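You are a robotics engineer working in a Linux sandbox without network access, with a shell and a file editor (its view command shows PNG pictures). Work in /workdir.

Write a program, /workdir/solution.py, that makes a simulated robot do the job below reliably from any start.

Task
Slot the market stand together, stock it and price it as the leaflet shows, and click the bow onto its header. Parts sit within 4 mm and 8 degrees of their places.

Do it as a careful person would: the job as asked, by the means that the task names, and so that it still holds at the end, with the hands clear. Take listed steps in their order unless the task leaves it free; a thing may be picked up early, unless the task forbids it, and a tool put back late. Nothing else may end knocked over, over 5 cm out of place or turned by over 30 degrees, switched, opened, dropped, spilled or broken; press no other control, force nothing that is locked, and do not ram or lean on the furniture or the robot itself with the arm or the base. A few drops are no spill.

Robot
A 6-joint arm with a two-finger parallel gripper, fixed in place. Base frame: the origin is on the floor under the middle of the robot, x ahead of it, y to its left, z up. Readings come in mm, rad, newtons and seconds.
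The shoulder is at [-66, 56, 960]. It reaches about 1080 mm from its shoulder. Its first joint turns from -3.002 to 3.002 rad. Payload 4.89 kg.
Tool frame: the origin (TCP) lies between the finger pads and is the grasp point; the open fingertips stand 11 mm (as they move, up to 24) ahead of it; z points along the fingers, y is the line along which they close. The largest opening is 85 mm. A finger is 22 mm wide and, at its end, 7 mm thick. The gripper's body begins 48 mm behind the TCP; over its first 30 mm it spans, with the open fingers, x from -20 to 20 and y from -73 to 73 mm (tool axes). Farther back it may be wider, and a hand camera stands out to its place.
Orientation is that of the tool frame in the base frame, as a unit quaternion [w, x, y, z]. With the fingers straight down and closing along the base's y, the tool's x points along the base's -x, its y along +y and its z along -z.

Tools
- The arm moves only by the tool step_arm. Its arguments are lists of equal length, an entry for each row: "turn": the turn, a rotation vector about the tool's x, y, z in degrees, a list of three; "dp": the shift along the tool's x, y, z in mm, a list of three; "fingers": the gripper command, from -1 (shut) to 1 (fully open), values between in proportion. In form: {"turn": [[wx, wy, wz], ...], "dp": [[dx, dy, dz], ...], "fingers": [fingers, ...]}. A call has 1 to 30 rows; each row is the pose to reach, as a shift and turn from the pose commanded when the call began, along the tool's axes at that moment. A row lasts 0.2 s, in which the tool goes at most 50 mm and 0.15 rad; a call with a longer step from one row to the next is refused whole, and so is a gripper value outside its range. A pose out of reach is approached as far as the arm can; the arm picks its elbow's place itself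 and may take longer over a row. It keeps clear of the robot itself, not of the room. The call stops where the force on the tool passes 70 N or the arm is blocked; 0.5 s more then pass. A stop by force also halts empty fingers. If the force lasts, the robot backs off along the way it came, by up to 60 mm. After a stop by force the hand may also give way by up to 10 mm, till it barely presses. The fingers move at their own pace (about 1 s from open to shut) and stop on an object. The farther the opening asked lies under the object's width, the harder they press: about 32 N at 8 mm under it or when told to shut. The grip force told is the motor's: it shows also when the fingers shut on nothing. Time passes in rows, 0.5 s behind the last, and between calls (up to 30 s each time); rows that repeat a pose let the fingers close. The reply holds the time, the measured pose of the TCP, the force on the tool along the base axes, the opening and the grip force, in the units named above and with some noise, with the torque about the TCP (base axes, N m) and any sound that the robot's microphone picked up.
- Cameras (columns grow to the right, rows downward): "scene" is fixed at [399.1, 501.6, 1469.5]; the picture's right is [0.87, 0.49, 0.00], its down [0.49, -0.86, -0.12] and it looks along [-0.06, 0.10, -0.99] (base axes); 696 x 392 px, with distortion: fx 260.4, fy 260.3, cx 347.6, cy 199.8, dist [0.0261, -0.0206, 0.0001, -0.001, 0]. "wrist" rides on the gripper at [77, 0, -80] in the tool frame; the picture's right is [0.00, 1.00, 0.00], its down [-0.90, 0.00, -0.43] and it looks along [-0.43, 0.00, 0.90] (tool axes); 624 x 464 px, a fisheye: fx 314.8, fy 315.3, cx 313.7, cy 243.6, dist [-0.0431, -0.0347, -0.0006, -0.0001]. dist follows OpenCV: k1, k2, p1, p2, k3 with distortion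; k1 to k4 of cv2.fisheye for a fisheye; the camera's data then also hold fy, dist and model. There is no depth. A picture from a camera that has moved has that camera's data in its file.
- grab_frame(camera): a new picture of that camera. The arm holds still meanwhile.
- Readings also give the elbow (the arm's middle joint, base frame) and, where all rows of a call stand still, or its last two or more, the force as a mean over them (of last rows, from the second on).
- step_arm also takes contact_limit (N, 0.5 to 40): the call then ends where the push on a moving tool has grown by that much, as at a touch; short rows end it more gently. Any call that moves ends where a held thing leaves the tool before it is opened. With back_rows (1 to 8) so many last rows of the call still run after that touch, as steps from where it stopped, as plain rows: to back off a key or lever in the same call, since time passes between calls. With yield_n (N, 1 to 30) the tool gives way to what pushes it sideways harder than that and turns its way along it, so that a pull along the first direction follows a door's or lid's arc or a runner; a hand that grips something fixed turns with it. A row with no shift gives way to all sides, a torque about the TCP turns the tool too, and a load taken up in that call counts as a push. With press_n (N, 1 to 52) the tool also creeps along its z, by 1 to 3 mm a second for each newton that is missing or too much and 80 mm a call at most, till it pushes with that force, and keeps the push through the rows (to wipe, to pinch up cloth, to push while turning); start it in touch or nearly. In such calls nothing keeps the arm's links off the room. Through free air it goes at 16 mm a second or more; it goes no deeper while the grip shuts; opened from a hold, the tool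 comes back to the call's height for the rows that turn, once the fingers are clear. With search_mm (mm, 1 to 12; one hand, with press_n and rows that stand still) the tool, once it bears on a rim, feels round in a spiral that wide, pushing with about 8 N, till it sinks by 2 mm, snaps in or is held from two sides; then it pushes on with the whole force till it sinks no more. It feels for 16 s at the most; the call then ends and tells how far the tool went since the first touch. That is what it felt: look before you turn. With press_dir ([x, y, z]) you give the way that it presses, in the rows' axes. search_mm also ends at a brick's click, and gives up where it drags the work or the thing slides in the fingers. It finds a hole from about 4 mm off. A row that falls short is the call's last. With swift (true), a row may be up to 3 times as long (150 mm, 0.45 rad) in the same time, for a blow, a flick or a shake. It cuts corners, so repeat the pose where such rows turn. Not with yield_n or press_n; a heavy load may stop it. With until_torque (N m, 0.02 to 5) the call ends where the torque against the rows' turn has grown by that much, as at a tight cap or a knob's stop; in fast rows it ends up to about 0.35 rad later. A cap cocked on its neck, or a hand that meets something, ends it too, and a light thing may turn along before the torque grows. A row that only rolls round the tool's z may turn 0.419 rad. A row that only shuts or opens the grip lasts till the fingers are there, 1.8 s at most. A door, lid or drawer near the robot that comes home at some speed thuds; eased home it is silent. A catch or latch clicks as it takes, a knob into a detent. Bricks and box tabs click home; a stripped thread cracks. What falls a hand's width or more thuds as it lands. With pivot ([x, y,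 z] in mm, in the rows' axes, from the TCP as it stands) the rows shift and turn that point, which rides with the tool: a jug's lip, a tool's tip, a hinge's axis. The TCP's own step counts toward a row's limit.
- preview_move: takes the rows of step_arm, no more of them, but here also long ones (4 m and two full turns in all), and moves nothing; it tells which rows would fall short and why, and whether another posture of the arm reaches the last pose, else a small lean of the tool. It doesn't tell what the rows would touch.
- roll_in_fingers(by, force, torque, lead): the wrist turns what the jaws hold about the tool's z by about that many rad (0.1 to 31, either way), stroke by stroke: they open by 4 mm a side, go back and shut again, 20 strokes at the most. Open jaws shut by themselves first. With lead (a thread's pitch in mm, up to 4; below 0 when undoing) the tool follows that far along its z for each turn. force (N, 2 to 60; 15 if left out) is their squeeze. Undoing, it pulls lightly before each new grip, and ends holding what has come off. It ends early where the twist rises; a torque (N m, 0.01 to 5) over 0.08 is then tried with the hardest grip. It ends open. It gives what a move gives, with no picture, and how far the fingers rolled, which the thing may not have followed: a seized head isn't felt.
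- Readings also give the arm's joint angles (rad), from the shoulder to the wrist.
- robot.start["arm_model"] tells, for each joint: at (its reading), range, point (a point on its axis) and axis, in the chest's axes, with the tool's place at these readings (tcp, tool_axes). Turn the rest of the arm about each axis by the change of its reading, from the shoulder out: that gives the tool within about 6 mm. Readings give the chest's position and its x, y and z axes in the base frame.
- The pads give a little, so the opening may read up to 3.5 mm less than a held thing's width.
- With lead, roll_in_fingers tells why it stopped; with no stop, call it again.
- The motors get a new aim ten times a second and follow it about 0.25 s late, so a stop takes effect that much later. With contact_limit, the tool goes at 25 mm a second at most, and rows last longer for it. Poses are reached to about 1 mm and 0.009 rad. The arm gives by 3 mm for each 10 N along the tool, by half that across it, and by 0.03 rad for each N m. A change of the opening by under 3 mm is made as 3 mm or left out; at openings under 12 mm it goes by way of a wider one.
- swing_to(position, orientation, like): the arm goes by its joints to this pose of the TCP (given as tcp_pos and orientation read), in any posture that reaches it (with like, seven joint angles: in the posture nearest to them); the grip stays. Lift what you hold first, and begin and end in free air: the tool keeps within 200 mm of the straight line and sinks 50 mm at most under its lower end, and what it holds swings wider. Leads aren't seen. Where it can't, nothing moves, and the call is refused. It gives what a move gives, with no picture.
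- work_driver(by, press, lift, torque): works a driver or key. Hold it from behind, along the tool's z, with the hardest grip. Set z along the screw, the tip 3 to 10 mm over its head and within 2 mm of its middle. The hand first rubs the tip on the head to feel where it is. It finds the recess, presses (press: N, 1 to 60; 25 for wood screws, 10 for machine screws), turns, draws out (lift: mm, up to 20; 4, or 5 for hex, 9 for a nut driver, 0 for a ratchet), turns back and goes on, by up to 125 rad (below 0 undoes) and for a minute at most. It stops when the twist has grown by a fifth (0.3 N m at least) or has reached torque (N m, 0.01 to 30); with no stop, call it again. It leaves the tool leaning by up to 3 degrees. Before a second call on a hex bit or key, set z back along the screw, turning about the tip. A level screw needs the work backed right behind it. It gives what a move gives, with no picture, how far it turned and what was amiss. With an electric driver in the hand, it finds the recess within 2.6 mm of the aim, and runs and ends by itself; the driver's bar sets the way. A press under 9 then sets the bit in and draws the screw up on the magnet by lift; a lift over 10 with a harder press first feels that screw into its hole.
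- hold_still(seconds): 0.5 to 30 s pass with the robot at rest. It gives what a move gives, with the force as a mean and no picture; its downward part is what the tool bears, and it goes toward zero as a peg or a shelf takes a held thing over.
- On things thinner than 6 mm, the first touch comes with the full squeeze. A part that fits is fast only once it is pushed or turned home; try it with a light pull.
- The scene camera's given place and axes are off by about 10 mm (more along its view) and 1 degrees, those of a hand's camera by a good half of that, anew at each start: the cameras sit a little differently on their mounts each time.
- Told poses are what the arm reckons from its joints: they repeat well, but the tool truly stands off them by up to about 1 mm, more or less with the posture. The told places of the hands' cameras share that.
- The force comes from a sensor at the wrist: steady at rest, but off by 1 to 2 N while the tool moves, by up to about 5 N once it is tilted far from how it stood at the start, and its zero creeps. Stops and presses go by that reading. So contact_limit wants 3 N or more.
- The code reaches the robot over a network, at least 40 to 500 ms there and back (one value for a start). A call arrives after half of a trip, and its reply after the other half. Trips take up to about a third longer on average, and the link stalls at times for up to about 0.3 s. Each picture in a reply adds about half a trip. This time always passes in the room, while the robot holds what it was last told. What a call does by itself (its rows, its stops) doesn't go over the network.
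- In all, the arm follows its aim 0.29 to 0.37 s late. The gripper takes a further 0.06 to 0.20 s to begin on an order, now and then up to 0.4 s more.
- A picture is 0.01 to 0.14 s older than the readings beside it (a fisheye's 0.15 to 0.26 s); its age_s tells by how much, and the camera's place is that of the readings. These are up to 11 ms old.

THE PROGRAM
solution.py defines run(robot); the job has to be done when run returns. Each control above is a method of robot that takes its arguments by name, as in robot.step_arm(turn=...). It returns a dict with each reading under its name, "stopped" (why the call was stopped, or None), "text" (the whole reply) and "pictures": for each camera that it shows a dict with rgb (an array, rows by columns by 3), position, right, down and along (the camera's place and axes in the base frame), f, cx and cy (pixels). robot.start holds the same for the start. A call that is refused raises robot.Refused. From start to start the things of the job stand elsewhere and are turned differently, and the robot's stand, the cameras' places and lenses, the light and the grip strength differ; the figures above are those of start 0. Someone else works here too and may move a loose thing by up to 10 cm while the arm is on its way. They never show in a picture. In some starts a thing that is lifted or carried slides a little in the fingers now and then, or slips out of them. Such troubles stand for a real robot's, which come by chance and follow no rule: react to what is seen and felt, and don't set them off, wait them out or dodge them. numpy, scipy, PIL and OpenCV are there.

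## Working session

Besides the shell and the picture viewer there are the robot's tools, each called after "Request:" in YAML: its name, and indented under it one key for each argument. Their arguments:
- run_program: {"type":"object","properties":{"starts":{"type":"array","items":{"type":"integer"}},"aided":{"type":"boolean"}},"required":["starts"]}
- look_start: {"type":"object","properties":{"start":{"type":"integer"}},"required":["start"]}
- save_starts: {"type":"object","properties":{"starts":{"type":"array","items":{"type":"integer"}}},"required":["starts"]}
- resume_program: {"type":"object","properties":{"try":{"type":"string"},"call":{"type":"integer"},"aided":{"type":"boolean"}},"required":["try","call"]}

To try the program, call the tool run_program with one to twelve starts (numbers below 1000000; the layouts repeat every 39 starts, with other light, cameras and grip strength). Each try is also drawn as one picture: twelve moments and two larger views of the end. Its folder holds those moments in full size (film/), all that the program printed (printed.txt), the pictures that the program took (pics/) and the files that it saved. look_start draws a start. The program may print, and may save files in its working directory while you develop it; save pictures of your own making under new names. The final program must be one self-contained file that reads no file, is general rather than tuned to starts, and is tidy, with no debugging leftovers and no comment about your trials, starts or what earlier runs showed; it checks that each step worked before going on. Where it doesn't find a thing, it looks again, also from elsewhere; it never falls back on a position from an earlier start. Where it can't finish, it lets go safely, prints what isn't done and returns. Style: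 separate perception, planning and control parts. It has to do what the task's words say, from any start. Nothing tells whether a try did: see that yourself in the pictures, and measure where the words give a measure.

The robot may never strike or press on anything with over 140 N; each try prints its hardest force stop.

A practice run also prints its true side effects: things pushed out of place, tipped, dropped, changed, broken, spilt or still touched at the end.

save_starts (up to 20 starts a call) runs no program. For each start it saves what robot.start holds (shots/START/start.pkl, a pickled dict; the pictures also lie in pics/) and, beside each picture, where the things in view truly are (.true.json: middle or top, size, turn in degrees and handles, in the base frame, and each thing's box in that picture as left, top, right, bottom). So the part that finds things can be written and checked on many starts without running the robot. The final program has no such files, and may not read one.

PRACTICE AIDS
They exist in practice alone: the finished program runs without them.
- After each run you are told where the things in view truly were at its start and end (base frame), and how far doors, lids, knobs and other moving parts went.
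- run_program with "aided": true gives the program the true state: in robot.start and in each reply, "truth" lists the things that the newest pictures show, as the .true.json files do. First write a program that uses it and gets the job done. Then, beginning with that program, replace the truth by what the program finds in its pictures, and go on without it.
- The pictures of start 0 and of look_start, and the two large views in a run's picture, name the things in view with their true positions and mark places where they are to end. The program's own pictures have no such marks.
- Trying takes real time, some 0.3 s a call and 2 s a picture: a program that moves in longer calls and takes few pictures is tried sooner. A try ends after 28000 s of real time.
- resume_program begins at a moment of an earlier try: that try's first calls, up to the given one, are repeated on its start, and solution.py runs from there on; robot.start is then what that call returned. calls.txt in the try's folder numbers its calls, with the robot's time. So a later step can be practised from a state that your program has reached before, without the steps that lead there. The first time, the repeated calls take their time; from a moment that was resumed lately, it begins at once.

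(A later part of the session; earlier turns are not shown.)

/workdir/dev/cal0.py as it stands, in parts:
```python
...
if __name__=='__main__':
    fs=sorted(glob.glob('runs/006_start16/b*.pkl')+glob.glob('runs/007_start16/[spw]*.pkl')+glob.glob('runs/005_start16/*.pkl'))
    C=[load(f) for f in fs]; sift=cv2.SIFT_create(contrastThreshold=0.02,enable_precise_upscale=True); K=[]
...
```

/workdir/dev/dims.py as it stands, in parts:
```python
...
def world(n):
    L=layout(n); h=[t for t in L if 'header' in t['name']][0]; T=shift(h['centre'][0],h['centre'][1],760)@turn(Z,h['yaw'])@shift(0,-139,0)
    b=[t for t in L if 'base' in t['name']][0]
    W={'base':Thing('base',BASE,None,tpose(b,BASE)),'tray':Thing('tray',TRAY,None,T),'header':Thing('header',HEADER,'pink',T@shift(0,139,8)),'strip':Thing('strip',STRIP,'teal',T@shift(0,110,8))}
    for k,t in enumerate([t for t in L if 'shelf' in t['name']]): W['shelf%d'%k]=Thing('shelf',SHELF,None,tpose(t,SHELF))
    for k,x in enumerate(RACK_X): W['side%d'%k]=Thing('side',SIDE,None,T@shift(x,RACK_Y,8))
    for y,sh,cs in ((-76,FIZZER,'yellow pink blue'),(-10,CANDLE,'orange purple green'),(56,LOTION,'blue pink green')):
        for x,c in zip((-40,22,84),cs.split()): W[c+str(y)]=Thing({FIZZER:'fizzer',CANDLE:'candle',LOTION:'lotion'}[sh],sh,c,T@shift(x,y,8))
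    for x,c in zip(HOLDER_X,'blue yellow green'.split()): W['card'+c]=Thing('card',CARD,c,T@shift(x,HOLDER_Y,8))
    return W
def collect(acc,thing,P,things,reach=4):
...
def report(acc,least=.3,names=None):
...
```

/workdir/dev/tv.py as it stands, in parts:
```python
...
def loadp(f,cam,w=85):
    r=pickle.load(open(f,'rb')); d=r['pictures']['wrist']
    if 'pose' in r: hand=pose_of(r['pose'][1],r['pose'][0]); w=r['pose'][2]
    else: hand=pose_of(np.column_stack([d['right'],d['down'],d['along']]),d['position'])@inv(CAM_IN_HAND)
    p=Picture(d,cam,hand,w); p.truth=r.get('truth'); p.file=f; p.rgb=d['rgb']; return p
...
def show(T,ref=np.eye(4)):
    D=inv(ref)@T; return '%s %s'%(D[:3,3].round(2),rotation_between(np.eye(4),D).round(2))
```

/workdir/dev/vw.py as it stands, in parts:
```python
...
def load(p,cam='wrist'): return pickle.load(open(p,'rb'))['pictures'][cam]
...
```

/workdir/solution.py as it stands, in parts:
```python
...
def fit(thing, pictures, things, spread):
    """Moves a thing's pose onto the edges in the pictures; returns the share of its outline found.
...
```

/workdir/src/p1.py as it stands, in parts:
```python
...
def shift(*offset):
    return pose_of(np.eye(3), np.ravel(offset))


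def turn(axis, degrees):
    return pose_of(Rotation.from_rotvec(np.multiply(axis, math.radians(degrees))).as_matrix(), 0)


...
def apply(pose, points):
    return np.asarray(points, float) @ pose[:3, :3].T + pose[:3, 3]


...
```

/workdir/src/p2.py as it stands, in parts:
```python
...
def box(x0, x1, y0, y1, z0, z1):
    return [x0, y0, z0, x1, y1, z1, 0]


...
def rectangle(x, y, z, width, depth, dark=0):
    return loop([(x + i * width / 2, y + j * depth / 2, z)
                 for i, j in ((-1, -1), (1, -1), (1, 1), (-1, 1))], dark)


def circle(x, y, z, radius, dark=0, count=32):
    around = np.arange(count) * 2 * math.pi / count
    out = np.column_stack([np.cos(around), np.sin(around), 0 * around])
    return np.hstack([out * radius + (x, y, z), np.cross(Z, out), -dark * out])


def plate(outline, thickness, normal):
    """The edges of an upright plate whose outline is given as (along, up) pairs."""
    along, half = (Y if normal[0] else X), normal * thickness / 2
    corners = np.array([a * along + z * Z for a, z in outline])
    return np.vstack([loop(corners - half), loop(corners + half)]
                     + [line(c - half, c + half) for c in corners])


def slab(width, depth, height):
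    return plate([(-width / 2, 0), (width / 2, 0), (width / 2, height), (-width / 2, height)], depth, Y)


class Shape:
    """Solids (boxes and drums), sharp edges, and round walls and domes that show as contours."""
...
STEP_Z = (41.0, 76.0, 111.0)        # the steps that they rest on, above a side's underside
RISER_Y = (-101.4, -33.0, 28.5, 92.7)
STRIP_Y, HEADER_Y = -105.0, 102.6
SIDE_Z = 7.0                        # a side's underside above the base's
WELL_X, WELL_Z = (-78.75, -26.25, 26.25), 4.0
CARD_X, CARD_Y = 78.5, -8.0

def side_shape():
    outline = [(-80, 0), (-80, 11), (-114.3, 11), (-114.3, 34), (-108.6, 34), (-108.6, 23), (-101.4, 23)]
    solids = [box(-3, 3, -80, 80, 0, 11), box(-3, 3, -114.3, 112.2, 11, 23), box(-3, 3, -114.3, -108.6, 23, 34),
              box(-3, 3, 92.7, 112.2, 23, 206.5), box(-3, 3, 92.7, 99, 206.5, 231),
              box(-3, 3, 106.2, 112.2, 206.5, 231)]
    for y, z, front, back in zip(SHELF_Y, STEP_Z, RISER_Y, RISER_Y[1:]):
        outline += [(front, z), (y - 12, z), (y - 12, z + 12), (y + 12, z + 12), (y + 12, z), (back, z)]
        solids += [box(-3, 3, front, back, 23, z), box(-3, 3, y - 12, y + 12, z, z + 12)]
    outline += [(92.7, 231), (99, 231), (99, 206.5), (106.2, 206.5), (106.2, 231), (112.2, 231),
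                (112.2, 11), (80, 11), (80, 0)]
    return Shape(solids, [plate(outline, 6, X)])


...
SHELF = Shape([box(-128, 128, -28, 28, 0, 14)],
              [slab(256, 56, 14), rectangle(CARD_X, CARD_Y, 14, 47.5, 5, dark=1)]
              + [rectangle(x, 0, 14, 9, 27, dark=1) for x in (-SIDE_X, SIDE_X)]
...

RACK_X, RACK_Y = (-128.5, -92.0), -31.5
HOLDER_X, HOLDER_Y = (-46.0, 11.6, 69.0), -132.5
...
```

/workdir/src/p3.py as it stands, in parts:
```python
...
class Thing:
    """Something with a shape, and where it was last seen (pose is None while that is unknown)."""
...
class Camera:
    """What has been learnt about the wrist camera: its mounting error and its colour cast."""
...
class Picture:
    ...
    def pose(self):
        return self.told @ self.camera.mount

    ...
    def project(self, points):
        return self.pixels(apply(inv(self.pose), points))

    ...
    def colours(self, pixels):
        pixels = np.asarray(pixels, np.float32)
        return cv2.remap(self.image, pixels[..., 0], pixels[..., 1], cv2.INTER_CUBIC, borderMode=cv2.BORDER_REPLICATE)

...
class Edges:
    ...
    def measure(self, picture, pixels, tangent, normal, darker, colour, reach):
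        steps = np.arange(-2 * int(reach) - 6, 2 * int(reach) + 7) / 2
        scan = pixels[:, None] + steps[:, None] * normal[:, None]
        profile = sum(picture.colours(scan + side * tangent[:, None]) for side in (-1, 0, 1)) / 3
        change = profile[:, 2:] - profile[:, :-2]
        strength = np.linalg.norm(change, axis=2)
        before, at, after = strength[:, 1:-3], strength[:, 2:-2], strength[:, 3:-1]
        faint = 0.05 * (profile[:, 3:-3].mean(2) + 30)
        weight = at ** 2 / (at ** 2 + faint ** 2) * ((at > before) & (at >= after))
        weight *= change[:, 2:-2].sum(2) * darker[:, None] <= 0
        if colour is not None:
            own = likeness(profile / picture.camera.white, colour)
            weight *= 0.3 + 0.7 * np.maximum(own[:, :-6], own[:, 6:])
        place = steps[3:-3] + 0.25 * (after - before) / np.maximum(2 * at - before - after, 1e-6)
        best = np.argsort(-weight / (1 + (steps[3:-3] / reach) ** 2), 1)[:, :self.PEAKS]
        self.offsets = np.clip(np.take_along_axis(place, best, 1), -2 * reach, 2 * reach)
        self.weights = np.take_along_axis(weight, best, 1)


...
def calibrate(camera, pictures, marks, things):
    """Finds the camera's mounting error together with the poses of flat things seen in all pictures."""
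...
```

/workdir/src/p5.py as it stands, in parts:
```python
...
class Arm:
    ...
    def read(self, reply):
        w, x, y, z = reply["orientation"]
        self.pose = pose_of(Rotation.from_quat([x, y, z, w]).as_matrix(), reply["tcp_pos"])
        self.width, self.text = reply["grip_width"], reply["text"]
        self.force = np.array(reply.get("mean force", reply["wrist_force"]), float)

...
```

```bash
cd /workdir; python - <<'E'
s=open('src/p3.py').read()
s=s.replace('''        change = profile[:, 2:] - profile[:, :-2]
        strength = np.linalg.norm(change, axis=2)
        before, at, after = strength[:, 1:-3], strength[:, 2:-2], strength[:, 3:-1]
        faint = 0.05 * (profile[:, 3:-3].mean(2) + 30)
        weight = at ** 2 / (at ** 2 + faint ** 2) * ((at > before) & (at >= after))
        weight *= change[:, 2:-2].sum(2) * darker[:, None] <= 0
''','''        light = (np.abs(profile) / 255) ** 2.2
        strength = np.linalg.norm(light[:, 2:] - light[:, :-2], axis=2)
        before, at, after = strength[:, 1:-3], strength[:, 2:-2], strength[:, 3:-1]
        change = (profile[:, 4:-2] - profile[:, 2:-4]) / (profile[:, 3:-3].mean(2, keepdims=True) + 30)
        contrast = (change ** 2).sum(2)
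        weight = contrast / (contrast + 0.045 ** 2) * (at > before) * (at >= after)
        weight *= change.sum(2) * darker[:, None] <= 0
''').replace("np.maximum(2 * at - before - after, 1e-6)","np.maximum(2 * at - before - after, 1e-9)")
open('src/p3.py','w').write(s)
s=open('src/p2.py').read()
s=s.replace("rectangle(CARD_X, CARD_Y, 14, 47.5, 5, dark=1)","rectangle(CARD_X, CARD_Y, 14, 47, 5, dark=1)").replace("CARD_X, CARD_Y = 78.5","CARD_X, CARD_Y = 78.2")
s=s.replace("RISER_Y = (-101.4, -33.0, 28.5, 92.7)","RISER_Y = (-101.4, -34.0, 28.2, 93.4)").replace("92.7","93.4")
open('src/p2.py','w').write(s)
E
python dev/dims.py tray side header strip card fizzer candle lotion| tail -8 | python -c "
import sys,re
for l in sys.stdin:
    parts=l.strip().split('; ')
    print('; '.join([parts[0]]+[p for p in parts[1:] if float(p.split('>')[1])-float(p.split('>')[0].split()[-1])>.12 and float(p.split('>')[1])>.45]))
"
cat > /tmp/t.py <<'E'
exec(open('dev/dims.py').read().split("if __name__")[0]); import vw
W=world(16); T=W['tray'].pose; cam=Camera()
P=[loadp('runs/024_start16/p%03d.pkl'%k,cam) for k in range(24)]
print(calibrate(cam,P,[W['tray']],[W['tray']]),show(cam.mount),show(W['tray'].pose,T))
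def orth(p,T,z,xr,yr,s):
    xs=np.arange(xr[0],xr[1],1/s); ys=np.arange(yr[1],yr[0],-1/s); g=np.stack(np.broadcast_arrays(xs[None],ys[:,None],z),-1)
    im=np.clip(p.colours(p.project(apply(T,g)))[...,::-1]*1.2,0,255).astype('u1').copy()
    for x in range(int(np.ceil(xr[0]/10))*10,int(xr[1]),10):
        for y in range(int(np.ceil(yr[0]/10))*10,int(yr[1]),10):
            cv2.circle(im,(int((x-xr[0])*s),int((yr[1]-y)*s)),2 if x%50==0 and y%50==0 else 1,(255,255,0) if x%50 or y%50 else (0,0,255),-1)
    return im
T=W['tray'].pose
q=loadp('runs/016_start16/header_pre.pkl',cam); q2=loadp('runs/016_start16/card2_held.pkl',cam)
cv2.imwrite('view/m.png',np.hstack([orth(P[23],T,18,(-155,155),(-160,160),3),orth(q,T,18,(-155,155),(-160,160),3)]))
E
python /tmp/t.py
```

```text
tray 23 (*,-149.0,0.0) n47 d[ 0. -0.5 1.1] 0.65>0.81; (*,-121.0,18.0) n139 d[ 0. -1.4 1.2] 0.13>0.63; (-83.0,*,18.0) n360 d[-0.4 0.  0.7] 0.54>0.73; (*,-138.5,18.0) n328 d[0. 1.5 4.3] 0.28>0.72; (39.1,*,18.0) n83 d[3.6 0. 1.5] 0.51>0.87; (-15.9,*,18.0) n89 d[-2.6 0.  0.9] 0.11>0.86; (41.5,*,18.0) n83 d[1.2 0. 1.4] 0.16>0.87; (*,149.0,8.0) n72 d[0. 0.6 0.6] 0.53>0.86; (-137.5,*,18.0) n554 d[5.7 0. 1.2] 0.36>0.85; (-101.0,*,18.0) n31 d[4.3 0. 2.3] 0.56>0.82
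header 14 (*,-3.0,12.0) n270 d[0. 0.2 0.6] 0.46>0.52; (*,3.0,62.0) n663 d[ 0. -5.8 -0.3] 0.58>0.87
side 79 (-3.0,-114.3,*) n228 d[-1.1 -0.3 0. ] 0.49>0.71; (-3.0,*,34.0) n216 d[ 4.  0. -6.2] 0.62>0.80; (-3.0,-108.6,*) n292 d[3.8 0.2 0. ] 0.34>0.73; (-3.0,*,23.0) n215 d[ 0.4 0. -1.2] 0.57>0.70; (-3.0,-34.0,*) n600 d[2.4 0.2 0. ] 0.48>0.67; (-3.0,-14.7,*) n304 d[ 3.2 -0.4 0. ] 0.40>0.69; (3.0,-114.3,*) n268 d[-4.4 -3.  0. ] 0.42>0.70; (3.0,*,34.0) n211 d[-0.3 0. -1.3] 0.63>0.82; (3.0,-108.6,*) n285 d[-4.9 -0.2 0. ] 0.38>0.60; (3.0,*,23.0) n212 d[ 0.1 0. -1.6] 0.49>0.78; (3.0,-34.0,*) n573 d[-3.7 0.2 0. ] 0.47>0.62; (3.0,-14.7,*) n295 d[-3.3 -0.  0. ] 0.36>0.65; (3.0,47.0,*) n306 d[-0.3 0.8 0. ] 0.37>0.51; (3.0,*,231.0) n188 d[-0.8 0. -0.4] 0.57>0.73; (*,-114.3,11.0) n43 d[ 0. -3.1 -3.1] 0.23>0.71; (*,-114.3,34.0) n215 d[0. 5.4 0.9] 0.55>0.90; (*,-108.6,23.0) n221 d[ 0. -1.  7.2] 0.42>0.65; (*,-76.4,41.0) n143 d[ 0. -0.7 0.8] 0.45>0.73; (*,-52.4,53.0) n210 d[ 0. -0.6 0.8] 0.57>0.88; (*,-34.0,76.0) n210 d[0. 0.3 0.3] 0.75>0.89; (*,-14.7,76.0) n229 d[ 0. -0.7 1.1] 0.62>0.82; (*,47.0,123.0) n227 d[ 0.  0.6 -0.4] 0.67>0.85; (*,93.4,231.0) n103 d[0. 0.1 0.5] 0.60>0.89; (*,99.0,231.0) n100 d[ 0. -4.5 -0.5] 0.34>0.70; (*,106.2,231.0) n91 d[0. 0.8 0.1] 0.39>0.95; (*,112.2,231.0) n90 d[ 0. -4.2 -0.7] 0.34>0.71
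fizzer 52 (ring,(20.0),(0.0)) n1000 d[-0.4 0.  1.8] 0.35>0.42
candle 3 (ring,(20.0),(0.0)) n1089 d[-0.5 0.  0.1] 0.24>0.28; (ring,(19.8),(49.5)) n2731 d[-0.4 0. -0.3] 0.70>0.83
lotion 6 (ring,(20.0),(0.0)) n663 d[0. 0. 0.4] 0.29>0.29; (ring,(20.0),(46.0)) n1186 d[-0.2 0.  1.5] 0.54>0.71
card 10 (22.0,-1.0,*) n214 d[-1.1 2.5 0. ] 0.26>0.29
strip 14 (*,-3.0,0.0) n403 d[ 0. -0.5 0.6] 0.24>0.25; (*,3.0,26.0) n377 d[ 0. -5. -1.1] 0.72>0.85
0.5929040312767029 [-1.77 -2.82 -0.98] [-0.27 -0.29 -0.35] [-1.13 -0.24  0.  ] [0.   0.   0.02]
```

View /workdir/view/m.png

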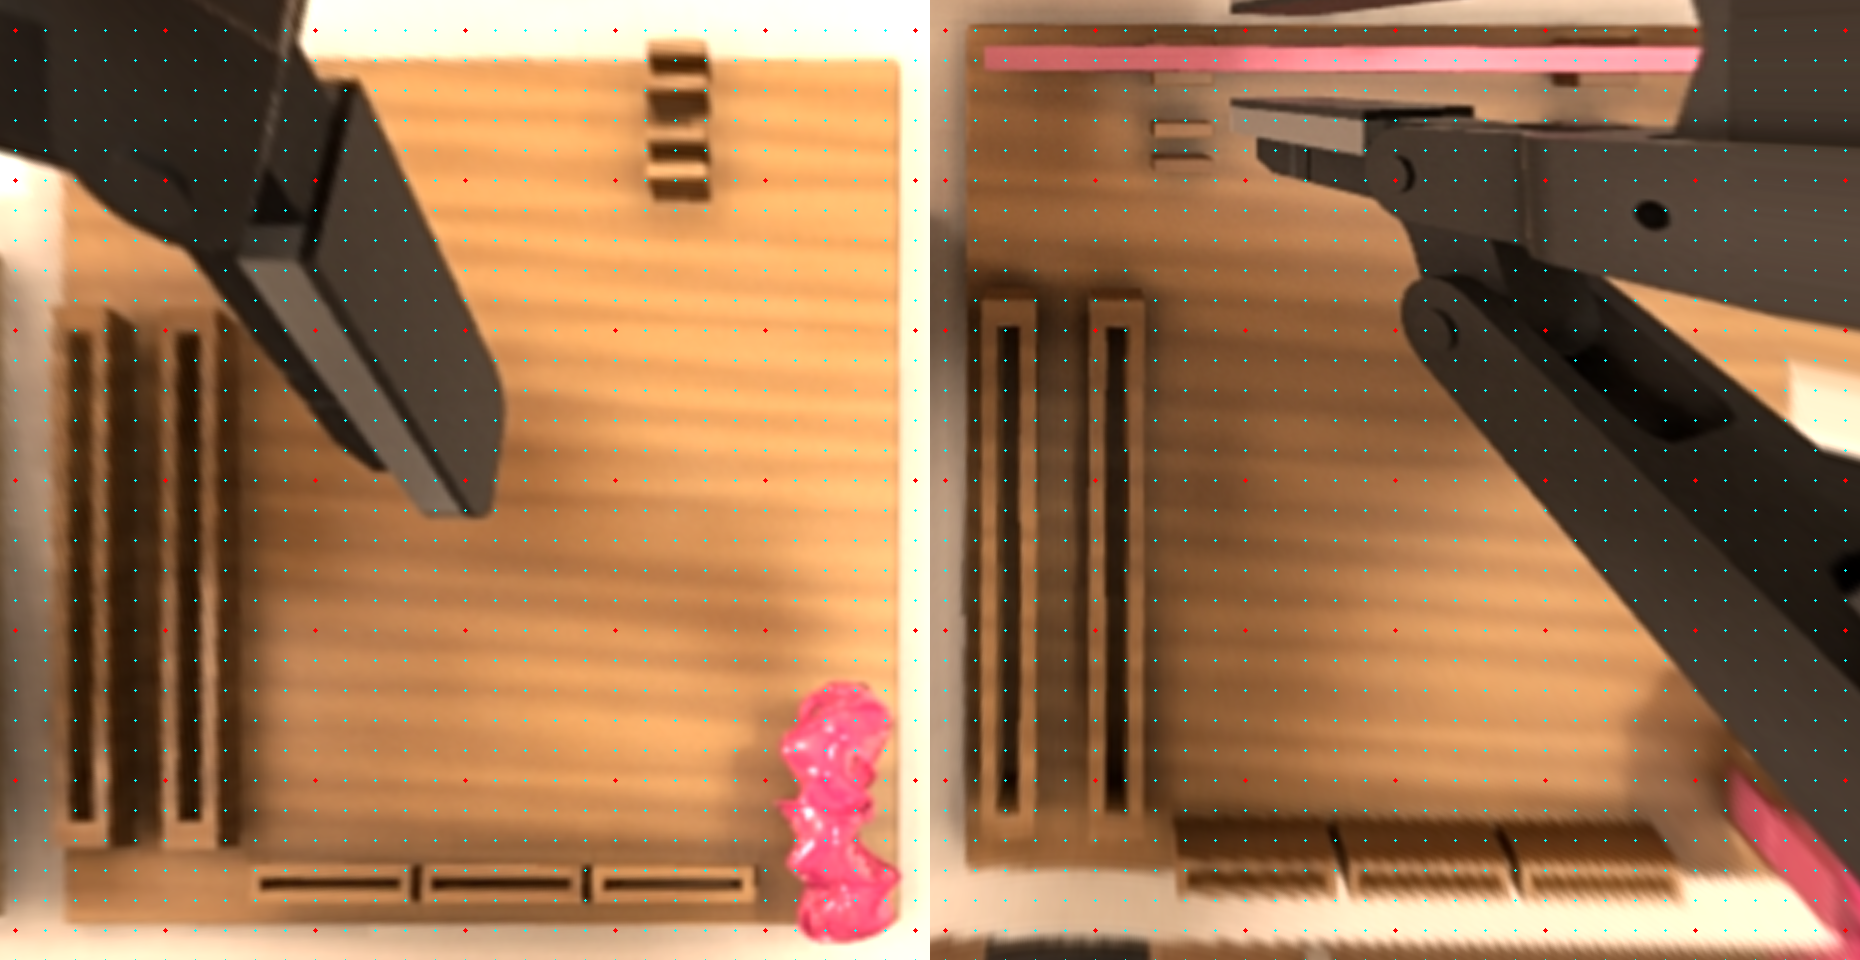

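```bash
cd /workdir; python - <<'E'
s=open('src/p2.py').read()
s=s[:s.index('RACK_X, RACK_Y')]+'''RACK_X, RACK_Y = (-128.5, -92.5), -32.0
HOLDER_X, HOLDER_Y = (-45.0, 12.0, 69.0), -135.0
STRIP_STORE, HEADER_STORE, STUB = (0, 108.5, 8), (0, 137.5, 8), (124.0, -113.0, 8)
TRAY = Shape([box(-145, 145, -149, 149, 0, 8), box(121.5, 126.5, -129, -97, 8, 26)]
             + [box(x - 9, x + 9, RACK_Y - 90, RACK_Y + 90, 8, 20) for x in RACK_X]
             + [box(x - 27.5, x + 27.5, HOLDER_Y - 6, HOLDER_Y + 6, 8, 20) for x in HOLDER_X]
             + [box(x - 10, x + 10, y - 8, y + 8, 8, 20) for x in (-70, 70) for y in (108.5, 137.5)],
             [slab(290, 298, 8), slab(5, 32, 18) + np.r_[STUB, np.zeros(6)]]
             + [rectangle(x, RACK_Y, 20, *size) for x in RACK_X for size in ((18, 180), (8, 162, 1))]
             + [rectangle(x, HOLDER_Y, 20, *size) for x in HOLDER_X for size in ((55, 12), (47, 4, 1))])
'''
open('src/p2.py','w').write(s)
E
sed -i 's/shift(0,-139,0)/shift(0,-137.5,0)/; s/T@shift(0,139,8)/T@shift(HEADER_STORE)/; s/T@shift(0,110,8)/T@shift(STRIP_STORE)/' dev/dims.py
cat > /tmp/t.py <<'E'
exec(open('dev/dims.py').read().split("if __name__")[0]); import vw
W=world(16); T=W['tray'].pose; cam=Camera()
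P=[loadp(f,cam) for f in glob.glob('runs/006_start16/b*.pkl')]
print(calibrate(cam,P,[W['base']]+[W['shelf%d'%k] for k in range(3)],list(W.values())),show(cam.mount)); np.save('dev/mount16.npy',cam.mount)
P=[loadp('runs/024_start16/p%03d.pkl'%k,cam) for k in range(24)]+[loadp('runs/016_start16/%s.pkl'%k,cam) for k in 'header_pre header_held card2_held card2_pre bow_held bow_pre card1_pre card0_pre'.split()]
t=W['tray']; print(fit(t,P,[t],(2,2,0,0,0,1)),show(t.pose,T)); np.save('dev/tray16.npy',t.pose)
acc={}; collect(acc,t,P,[t],6); report(acc,.35)
E
python /tmp/t.py
```

```text
0.8213678598403931 [-2.48  0.09 -1.49] [ 0.02 -0.27 -0.39]
0.5784182548522949 [0.73 0.22 0.  ] [0.   0.   0.11]
tray 50 (145.0,-149.0,*) n63 d[-1.3 -0.4 0. ] 0.19>0.54; (*,-149.0,8.0) n560 d[ 0. -0.9 0.9] 0.42>0.64; (-145.0,-149.0,*) n31 d[ 0.6 -0.7 0. ] 0.46>0.79; (145.0,*,8.0) n608 d[-0.7 0.  0.6] 0.46>0.57; (-145.0,*,8.0) n190 d[-0.  0. -0.4] 0.61>0.64; (126.5,-129.0,*) n141 d[-0.5 1.5 0. ] 0.25>0.48; (*,-129.0,26.0) n87 d[0. 1.4 0.1] 0.13>0.34; (121.5,-129.0,*) n137 d[-1.3 1.4 0. ] 0.17>0.36; (126.5,-97.0,*) n89 d[ 0.4 -0.9 0. ] 0.29>0.42; (*,-97.0,26.0) n78 d[ 0. -0.7 1.6] 0.25>0.37; (121.5,-97.0,*) n102 d[-1.4 -0.7 0. ] 0.31>0.43; (121.5,*,8.0) n123 d[-1.1 0.  0.4] 0.22>0.29; (126.5,*,8.0) n118 d[-0.1 0.  2.1] 0.24>0.35; (126.5,*,26.0) n189 d[1.5 0. 0.3] 0.21>0.23; (121.5,*,26.0) n189 d[ 0.6 0. -0.8] 0.22>0.25; (*,-122.0,20.0) n210 d[ 0. -0.7 0.5] 0.49>0.76; (-137.5,*,20.0) n378 d[ 4.8 0. -0.3] 0.58>0.73; (*,-113.0,20.0) n126 d[ 0. -1.5 0.6] 0.24>0.76; (-124.5,*,20.0) n361 d[ 0.6 0. -0. ] 0.65>0.75; (-101.5,*,20.0) n387 d[0.4 0. 0.1] 0.72>0.76; (-88.5,*,20.0) n381 d[ 0.6 0. -0. ] 0.60>0.77; (*,-141.0,20.0) n824 d[0. 3.6 1.2] 0.41>0.81; (-17.5,*,20.0) n101 d[-1.4 0.  1. ] 0.17>0.80; (*,-129.0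,20.0) n834 d[ 0. -3.6 1.3] 0.51>0.74; (-72.5,*,20.0) n88 d[1.1 0. 1.2] 0.50>0.60; (*,-137.0,20.0) n745 d[ 0. -0.5 1.3] 0.45>0.85; (-21.5,*,20.0) n75 d[0.4 0. 1.5] 0.37>0.74; (*,-133.0,20.0) n749 d[0. 0.4 1.3] 0.34>0.77; (-68.5,*,20.0) n66 d[-0.5 0.  0.4] 0.43>0.78; (39.5,*,20.0) n124 d[-1.2 0.  1.6] 0.15>0.74; (-15.5,*,20.0) n103 d[-3.3 0.  1. ] 0.62>0.81; (35.5,*,20.0) n93 d[-0.1 0.  1.5] 0.24>0.76; (-11.5,*,20.0) n78 d[-0.4 0.  0.8] 0.27>0.77; (96.5,*,20.0) n119 d[-1.6 0.  1.6] 0.26>0.75; (41.5,*,20.0) n124 d[-3.2 0.  1.6] 0.51>0.73; (92.5,*,20.0) n90 d[-0.6 0.  1.6] 0.21>0.79; (45.5,*,20.0) n93 d[-0.2 0.  1.5] 0.24>0.73; (*,-149.0,0.0) n307 d[ 0. -0.9 2.1] 0.41>0.76; (*,149.0,8.0) n353 d[ 0. -0.8 0.3] 0.65>0.68; (*,-129.0,8.0) n65 d[0. 1.7 1.5] 0.18>0.63; (*,58.0,20.0) n182 d[ 0. -0.9 -0.3] 0.34>0.43; (145.0,*,0.0) n135 d[-0.5 0.  3.3] 0.11>0.83
```

```bash
cd /workdir; python - <<'E'
s=open('src/p2.py').read()
s=s[:s.index('RACK_X, RACK_Y')]+'''RACK_X, RACK_Y = (-127.9, -91.8), -31.6
HOLDER_X, HOLDER_Y = (-45.0, 12.0, 69.0), -134.2
STRIP_STORE, HEADER_STORE, STUB = (0, 109, 8), (0, 138, 8), (123.7, -112.0, 8)
TRAY = Shape([box(-144.7, 144.7, -149, 149, 0, 8), box(120.7, 126.7, -127, -97, 8, 26)]
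             + [box(x - 9, x + 9, RACK_Y - 90, RACK_Y + 90, 8, 20) for x in RACK_X]
             + [box(x - 26.5, x + 26.5, HOLDER_Y - 6, HOLDER_Y + 6, 8, 21.5) for x in HOLDER_X]
             + [box(x - 10, x + 10, y - 8, y + 8, 8, 20) for x in (-70, 70) for y in (109, 138)],
             [slab(289.4, 298, 8), slab(6, 30, 18) + np.r_[STUB, np.zeros(6)]]
             + [rectangle(x, RACK_Y, 20, *size) for x in RACK_X for size in ((18, 180), (8.5, 164, 1))]
             + [rectangle(x, HOLDER_Y, 21.5, *size) for x in HOLDER_X for size in ((53, 12), (47, 5, 1))])
'''
s=s.replace("(-114.3, 34), (-108.6, 34), (-108.6, 23), (-101.4, 23)","(-114.3, 33), (-108.6, 33), (-108.6, 22), (-101.4, 22)").replace("box(-3, 3, -114.3, 112.2, 11, 23), box(-3, 3, -114.3, -108.6, 23, 34)","box(-3, 3, -114.3, 112.6, 11, 22), box(-3, 3, -114.3, -108.6, 22, 33)").replace("112.2","112.6").replace("23, 206.5)","22, 206.5)").replace("back, 23, z)","back, 22, z)").replace("106.2","106.6").replace("93.4, 99,","93.4, 99.4,").replace("(99, 231), (99, 206.5)","(99.4, 231), (99.4, 206.5)").replace("-105.0, 102.6","-105.0, 103.0")
open('src/p2.py','w').write(s)
E
sed -i 's/shift(0,-137.5,0)/shift(0,-138,0)/' dev/dims.py; python /tmp/t.py | cut -c1-1200
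cat > dev/carve.py <<'E'
exec(open('dev/dims.py').read().split("if __name__")[0])
cam=Camera(); cam.mount=np.load('dev/mount16.npy'); T=np.load('dev/tray16.npy'); cam.white=np.array([1.1,1,.9],'f4')
Bw=T@shift(STUB)@turn(Z,90)
P=[loadp('runs/024_start16/p%03d.pkl'%k,cam) for k in range(24)]
def mask(p):
    im=p.image; r,g,b=im[...,0],im[...,1],im[...,2]
    v=(b-g)/(r+20)+.03   # pink: blue exceeds green
    m=(v>0)&(r-g>30); m=cv2.morphologyEx(m.astype('u1'),cv2.MORPH_OPEN,np.ones((2,2)))*0+m
    n,lab=cv2.connectedComponents(m.astype('u1')); c=p.project(apply(Bw,[[x,0,45] for x in range(-25,26,5)]+[[0,0,10]])).round().astype(int)
    ids=set(lab[c[:,1],c[:,0]])-{0}; m=np.isin(lab,list(ids)).astype('u1')
    m=cv2.morphologyEx(m,cv2.MORPH_CLOSE,np.ones((3,3)))
    cs,_=cv2.findContours(m,cv2.RETR_EXTERNAL,cv2.CHAIN_APPROX_NONE); m=cv2.drawContours(0*m,cs,-1,1,-1)
    return m
M=[mask(p) for p in P]
SD=[cv2.distanceTransform(1-m,cv2.DIST_L2,0)-cv2.distanceTransform(m,cv2.DIST_L2,0) for m in M]
SD=[cv2.GaussianBlur(s-.5*np.sign(s),(0,0),.8) for s in SD]
if __name__=='__main__':
    g=np.stack(np.meshgrid(np.arange(-45,45.1,1),np.arange(-25,25.1,1),np.arange(-2,76,1),indexing='ij'),-1); w=apply(Bw,g.reshape(-1,3))
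    D=[]
    for p,s in zip(P,SD):
        q=p.project(w).astype('f4').reshape(g.shape[0],-1,2); D.append(cv2.remap(s,q[...,0],q[...,1],cv2.INTER_LINEAR).ravel()*np.linalg.norm(w-p.pose[:3,3],axis=1)/315)
    D=np.sort(D,0)[-2].reshape(g.shape[:3]); np.save('dev/bowsdf.npy',D); O=D<0
    print(g[O].min(0),g[O].max(0))
    ims=[]
    for ax,fl in ((1,0),(1,1),(0,0),(2,1)):
        A=np.flip(O,ax) if fl else O; d=np.where(A.any(ax),A.argmax(ax),60).T[::-1]
        im=cv2.applyColorMap(np.clip(d*6,0,255).astype('u1'),cv2.COLORMAP_TURBO); im=cv2.resize(im,None,fx=5,fy=5,interpolation=0); ims.append(np.pad(im,((0,400-im.shape[0]),(0,0),(0,0))))
    row=np.hstack(ims); cr=[]
    for k in (0,4,6,9,10,14,19,21):
        c=P[k].project(apply(Bw,[0,0,38])).round().astype(int); im=P[k].rgb[...,::-1].copy(); im=cv2.resize(im,None,fx=2,fy=2); m=cv2.resize(M[k],None,fx=2,fy=2,interpolation=0)
        im[cv2.dilate(m,np.ones((2,2)))!=m]=(0,255,0); cr.append(np.pad(im,((200,200),(200,200),(0,0)))[2*c[1]:2*c[1]+400,2*c[0]:2*c[0]+400][::-1,::-1])
    cv2.imwrite('view/m.png',np.vstack([row[:,:1600],np.hstack(cr[:4]),np.hstack(cr[4:])]))
E
python dev/carve.py
```

```text
0.8213678598403931 [-2.48  0.09 -1.49] [ 0.02 -0.27 -0.39]
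0.7025408744812012 [ 0.43 -0.13  0.  ] [0.   0.   0.11]
tray 50 (144.7,-149.0,*) n63 d[-0.8 0.3 0. ] 0.24>0.56; (*,-149.0,8.0) n562 d[ 0. -0.  0.9] 0.49>0.64; (-144.7,-149.0,*) n30 d[ 1.4 -0.  0. ] 0.73>0.77; (-144.7,*,8.0) n192 d[ 0.  0. -0.4] 0.61>0.63; (126.7,-127.0,*) n141 d[-0.4 0.4 0. ] 0.37>0.51; (126.7,-97.0,*) n89 d[-0.3 0.5 0. ] 0.37>0.40; (*,-97.0,26.0) n78 d[0. 0.1 1.6] 0.18>0.35; (126.7,*,8.0) n119 d[0. 0. 2.] 0.24>0.34; (126.7,*,26.0) n188 d[-0.3 0.  1.2] 0.23>0.23; (120.7,*,26.0) n187 d[ 1.8 0. -1.1] 0.21>0.23; (*,-121.6,20.0) n210 d[ 0. -0.3 0.5] 0.69>0.76; (-136.9,*,20.0) n377 d[ 4.7 0. -0.2] 0.61>0.74; (*,-113.6,20.0) n168 d[ 0. -0.  0.5] 0.70>0.76; (*,-140.2,21.5) n822 d[ 0.  3.6 -0.3] 0.70>0.83; (-18.5,*,21.5) n100 d[-0.  0. -0.5] 0.64>0.78; (*,-128.2,21.5) n830 d[ 0. -3.5 -0.2] 0.61>0.75; (-71.5,*,21.5) n88 d[ 0.5 0. -0.3] 0.41>0.62; (-21.5,*,21.5) n75 d[1. 0. 0.3] 0.47>0.76; (-68.5,*,21.5) n66 d[-0.1 0. -1. ] 0.39>0.77; (-14.5,*,21.5) n104 d[-4.  0. -0.5] 0.45>0.80; (-11.5,*,21.5) n78 d[-0.  0. -0.7] 0.56>0.77; (*,-149.0,0.0) n307 d[ 0. -0.1 2.1] 0.42>0.76; (*,-127.0,8.0) n65 d[0. 0.5 1.5] 0.18>0.62; (120.7,*,8.0) n85 d[-0.5 0.  0.8] 0.28>0.32; (*,58.4,20.0) n182 d[ 0. -0.5 -0.4] 0.38>0.43; (*,50.4,20.0) n150 d[ 0.
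[-38. -16.   4.] [40. 16. 75.]
```

View /workdir/view/m.png

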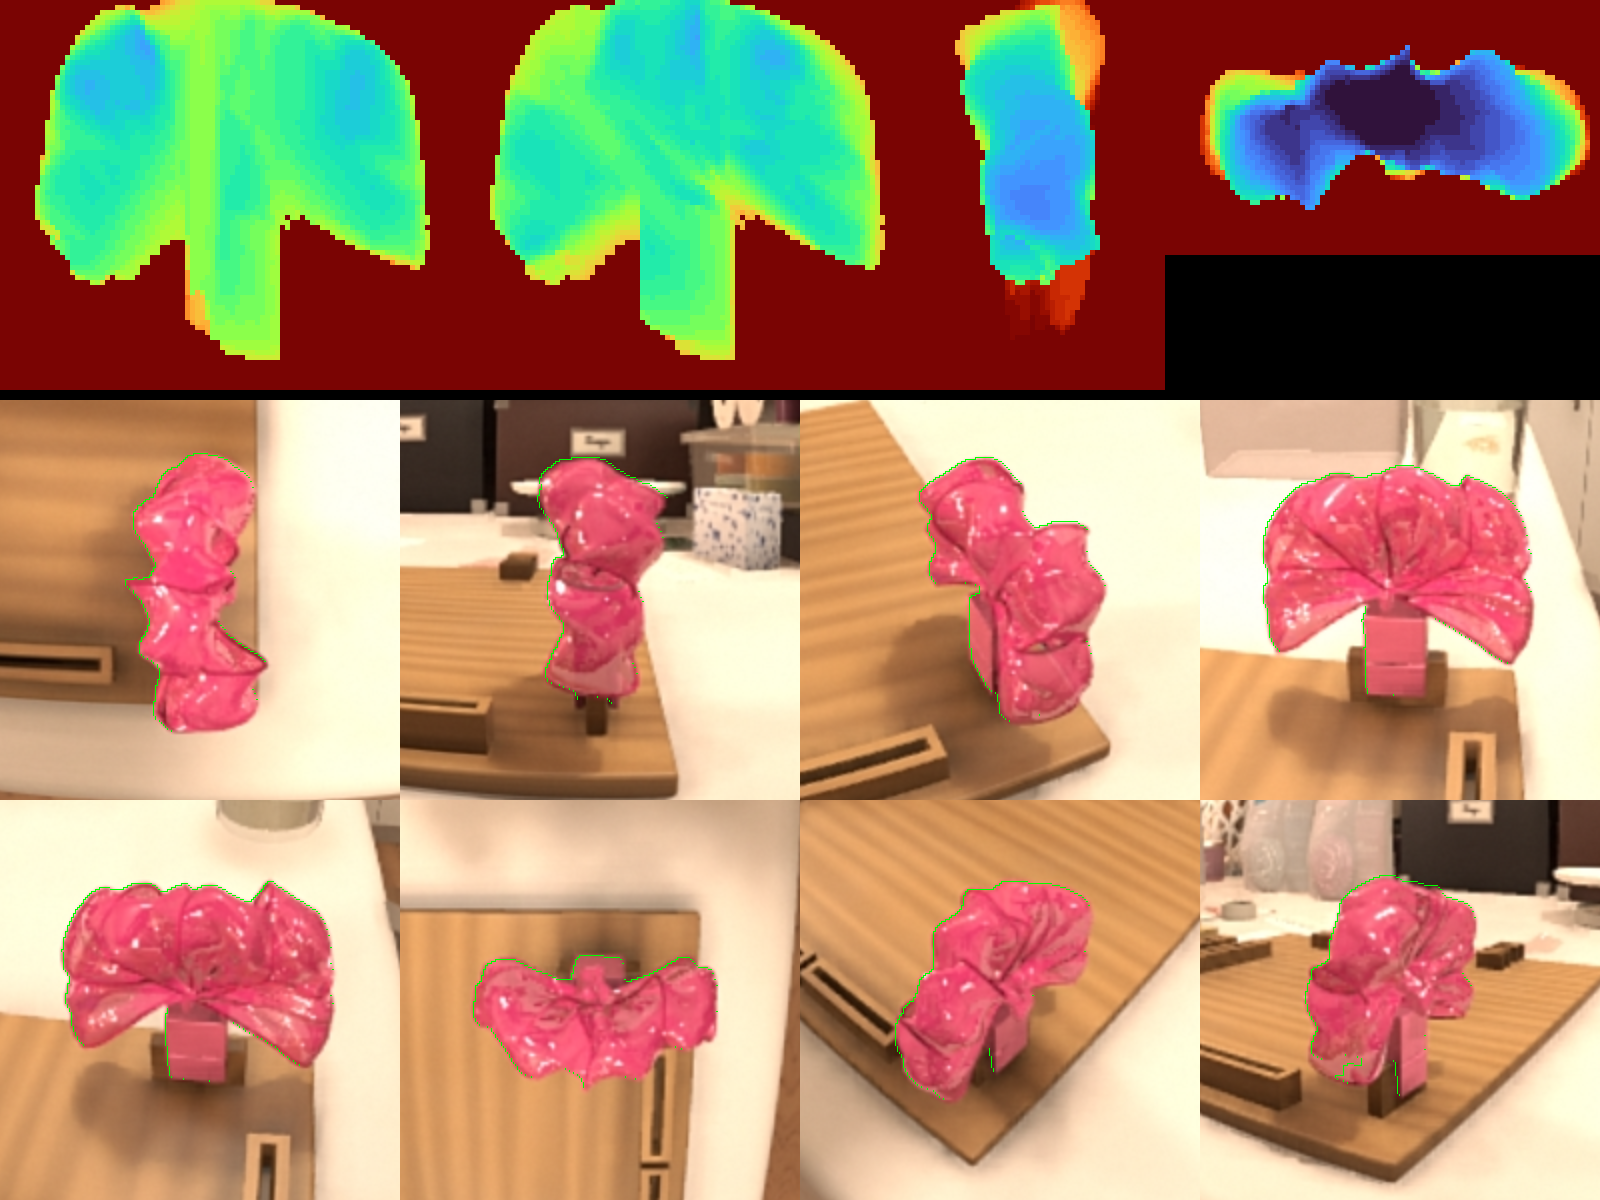

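```bash
cd /workdir; cat > /tmp/t.py <<'E'
exec(open('dev/carve.py').read().split("if __name__=='__main__':\n    g=")[0])
clip=plate([(-7,4),(-3.3,4),(-3.3,18),(3.3,18),(3.3,4),(7,4),(7,31),(-7,31)],18,X)
S=Shape([box(-9,9,-7,7,4,31),box(-36,-14,-10,10,22,60),box(14,38,-10,10,24,60),box(-30,30,-10,10,36,70)],[clip])
t=Thing('bow',S,None,Bw); tr=Thing('tray',TRAY,None,T)
acc={}; collect(acc,t,P,[t,tr],6); report(acc,0)
def orth(p,y,ex,ey,xr,yr,s,o):
    xs=np.arange(xr[0],xr[1],1/s); ys=np.arange(yr[1],yr[0],-1/s); g=o+xs[None,:,None]*ex+ys[:,None,None]*ey
    im=np.clip(p.colours(p.project(apply(Bw,g)))[...,::-1]*1.2,0,255).astype('u1').copy()
    for x in range(-20,21,5):
        for y in range(0,41,5): cv2.circle(im,(int((x-xr[0])*s),int((yr[1]-y)*s)),2 if x%10==0 and y%10==0 else 1,(255,255,0),-1)
    return im
ims=[orth(P[k],0,X,Z,(-20,20),(-2,42),10,Y*y) for k,y in ((9,7),(8,7),(7,7),(10,7),(21,-7),(20,-7))]+[orth(P[k],0,Y,Z,(-20,20),(-2,42),10,X*-9) for k in (21,7)]
cv2.imwrite('view/m.png',np.vstack([np.hstack(ims[:4]),np.hstack(ims[4:])]))
E
python /tmp/t.py
```

```text
bow 15 (-9.0,*,4.0) n47 d[1.6 0. 4.4] 0.21>0.34; (-9.0,3.3,*) n36 d[0.9 3.2 0. ] 0.23>0.82; (-9.0,7.0,*) n52 d[ 0.9 -0.5 0. ] 0.28>0.70; (-9.0,-7.0,*) n38 d[0.7 1.1 0. ] 0.28>0.74; (*,-7.0,4.0) n33 d[0. 0.9 4.4] 0.09>0.82; (*,7.0,4.0) n42 d[ 0. -0.8 4.1] 0.21>0.72; (9.0,7.0,*) n56 d[-0. -0.6 0. ] 0.43>0.73; (9.0,-7.0,*) n35 d[-0.1 1.2 0. ] 0.19>0.64
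```

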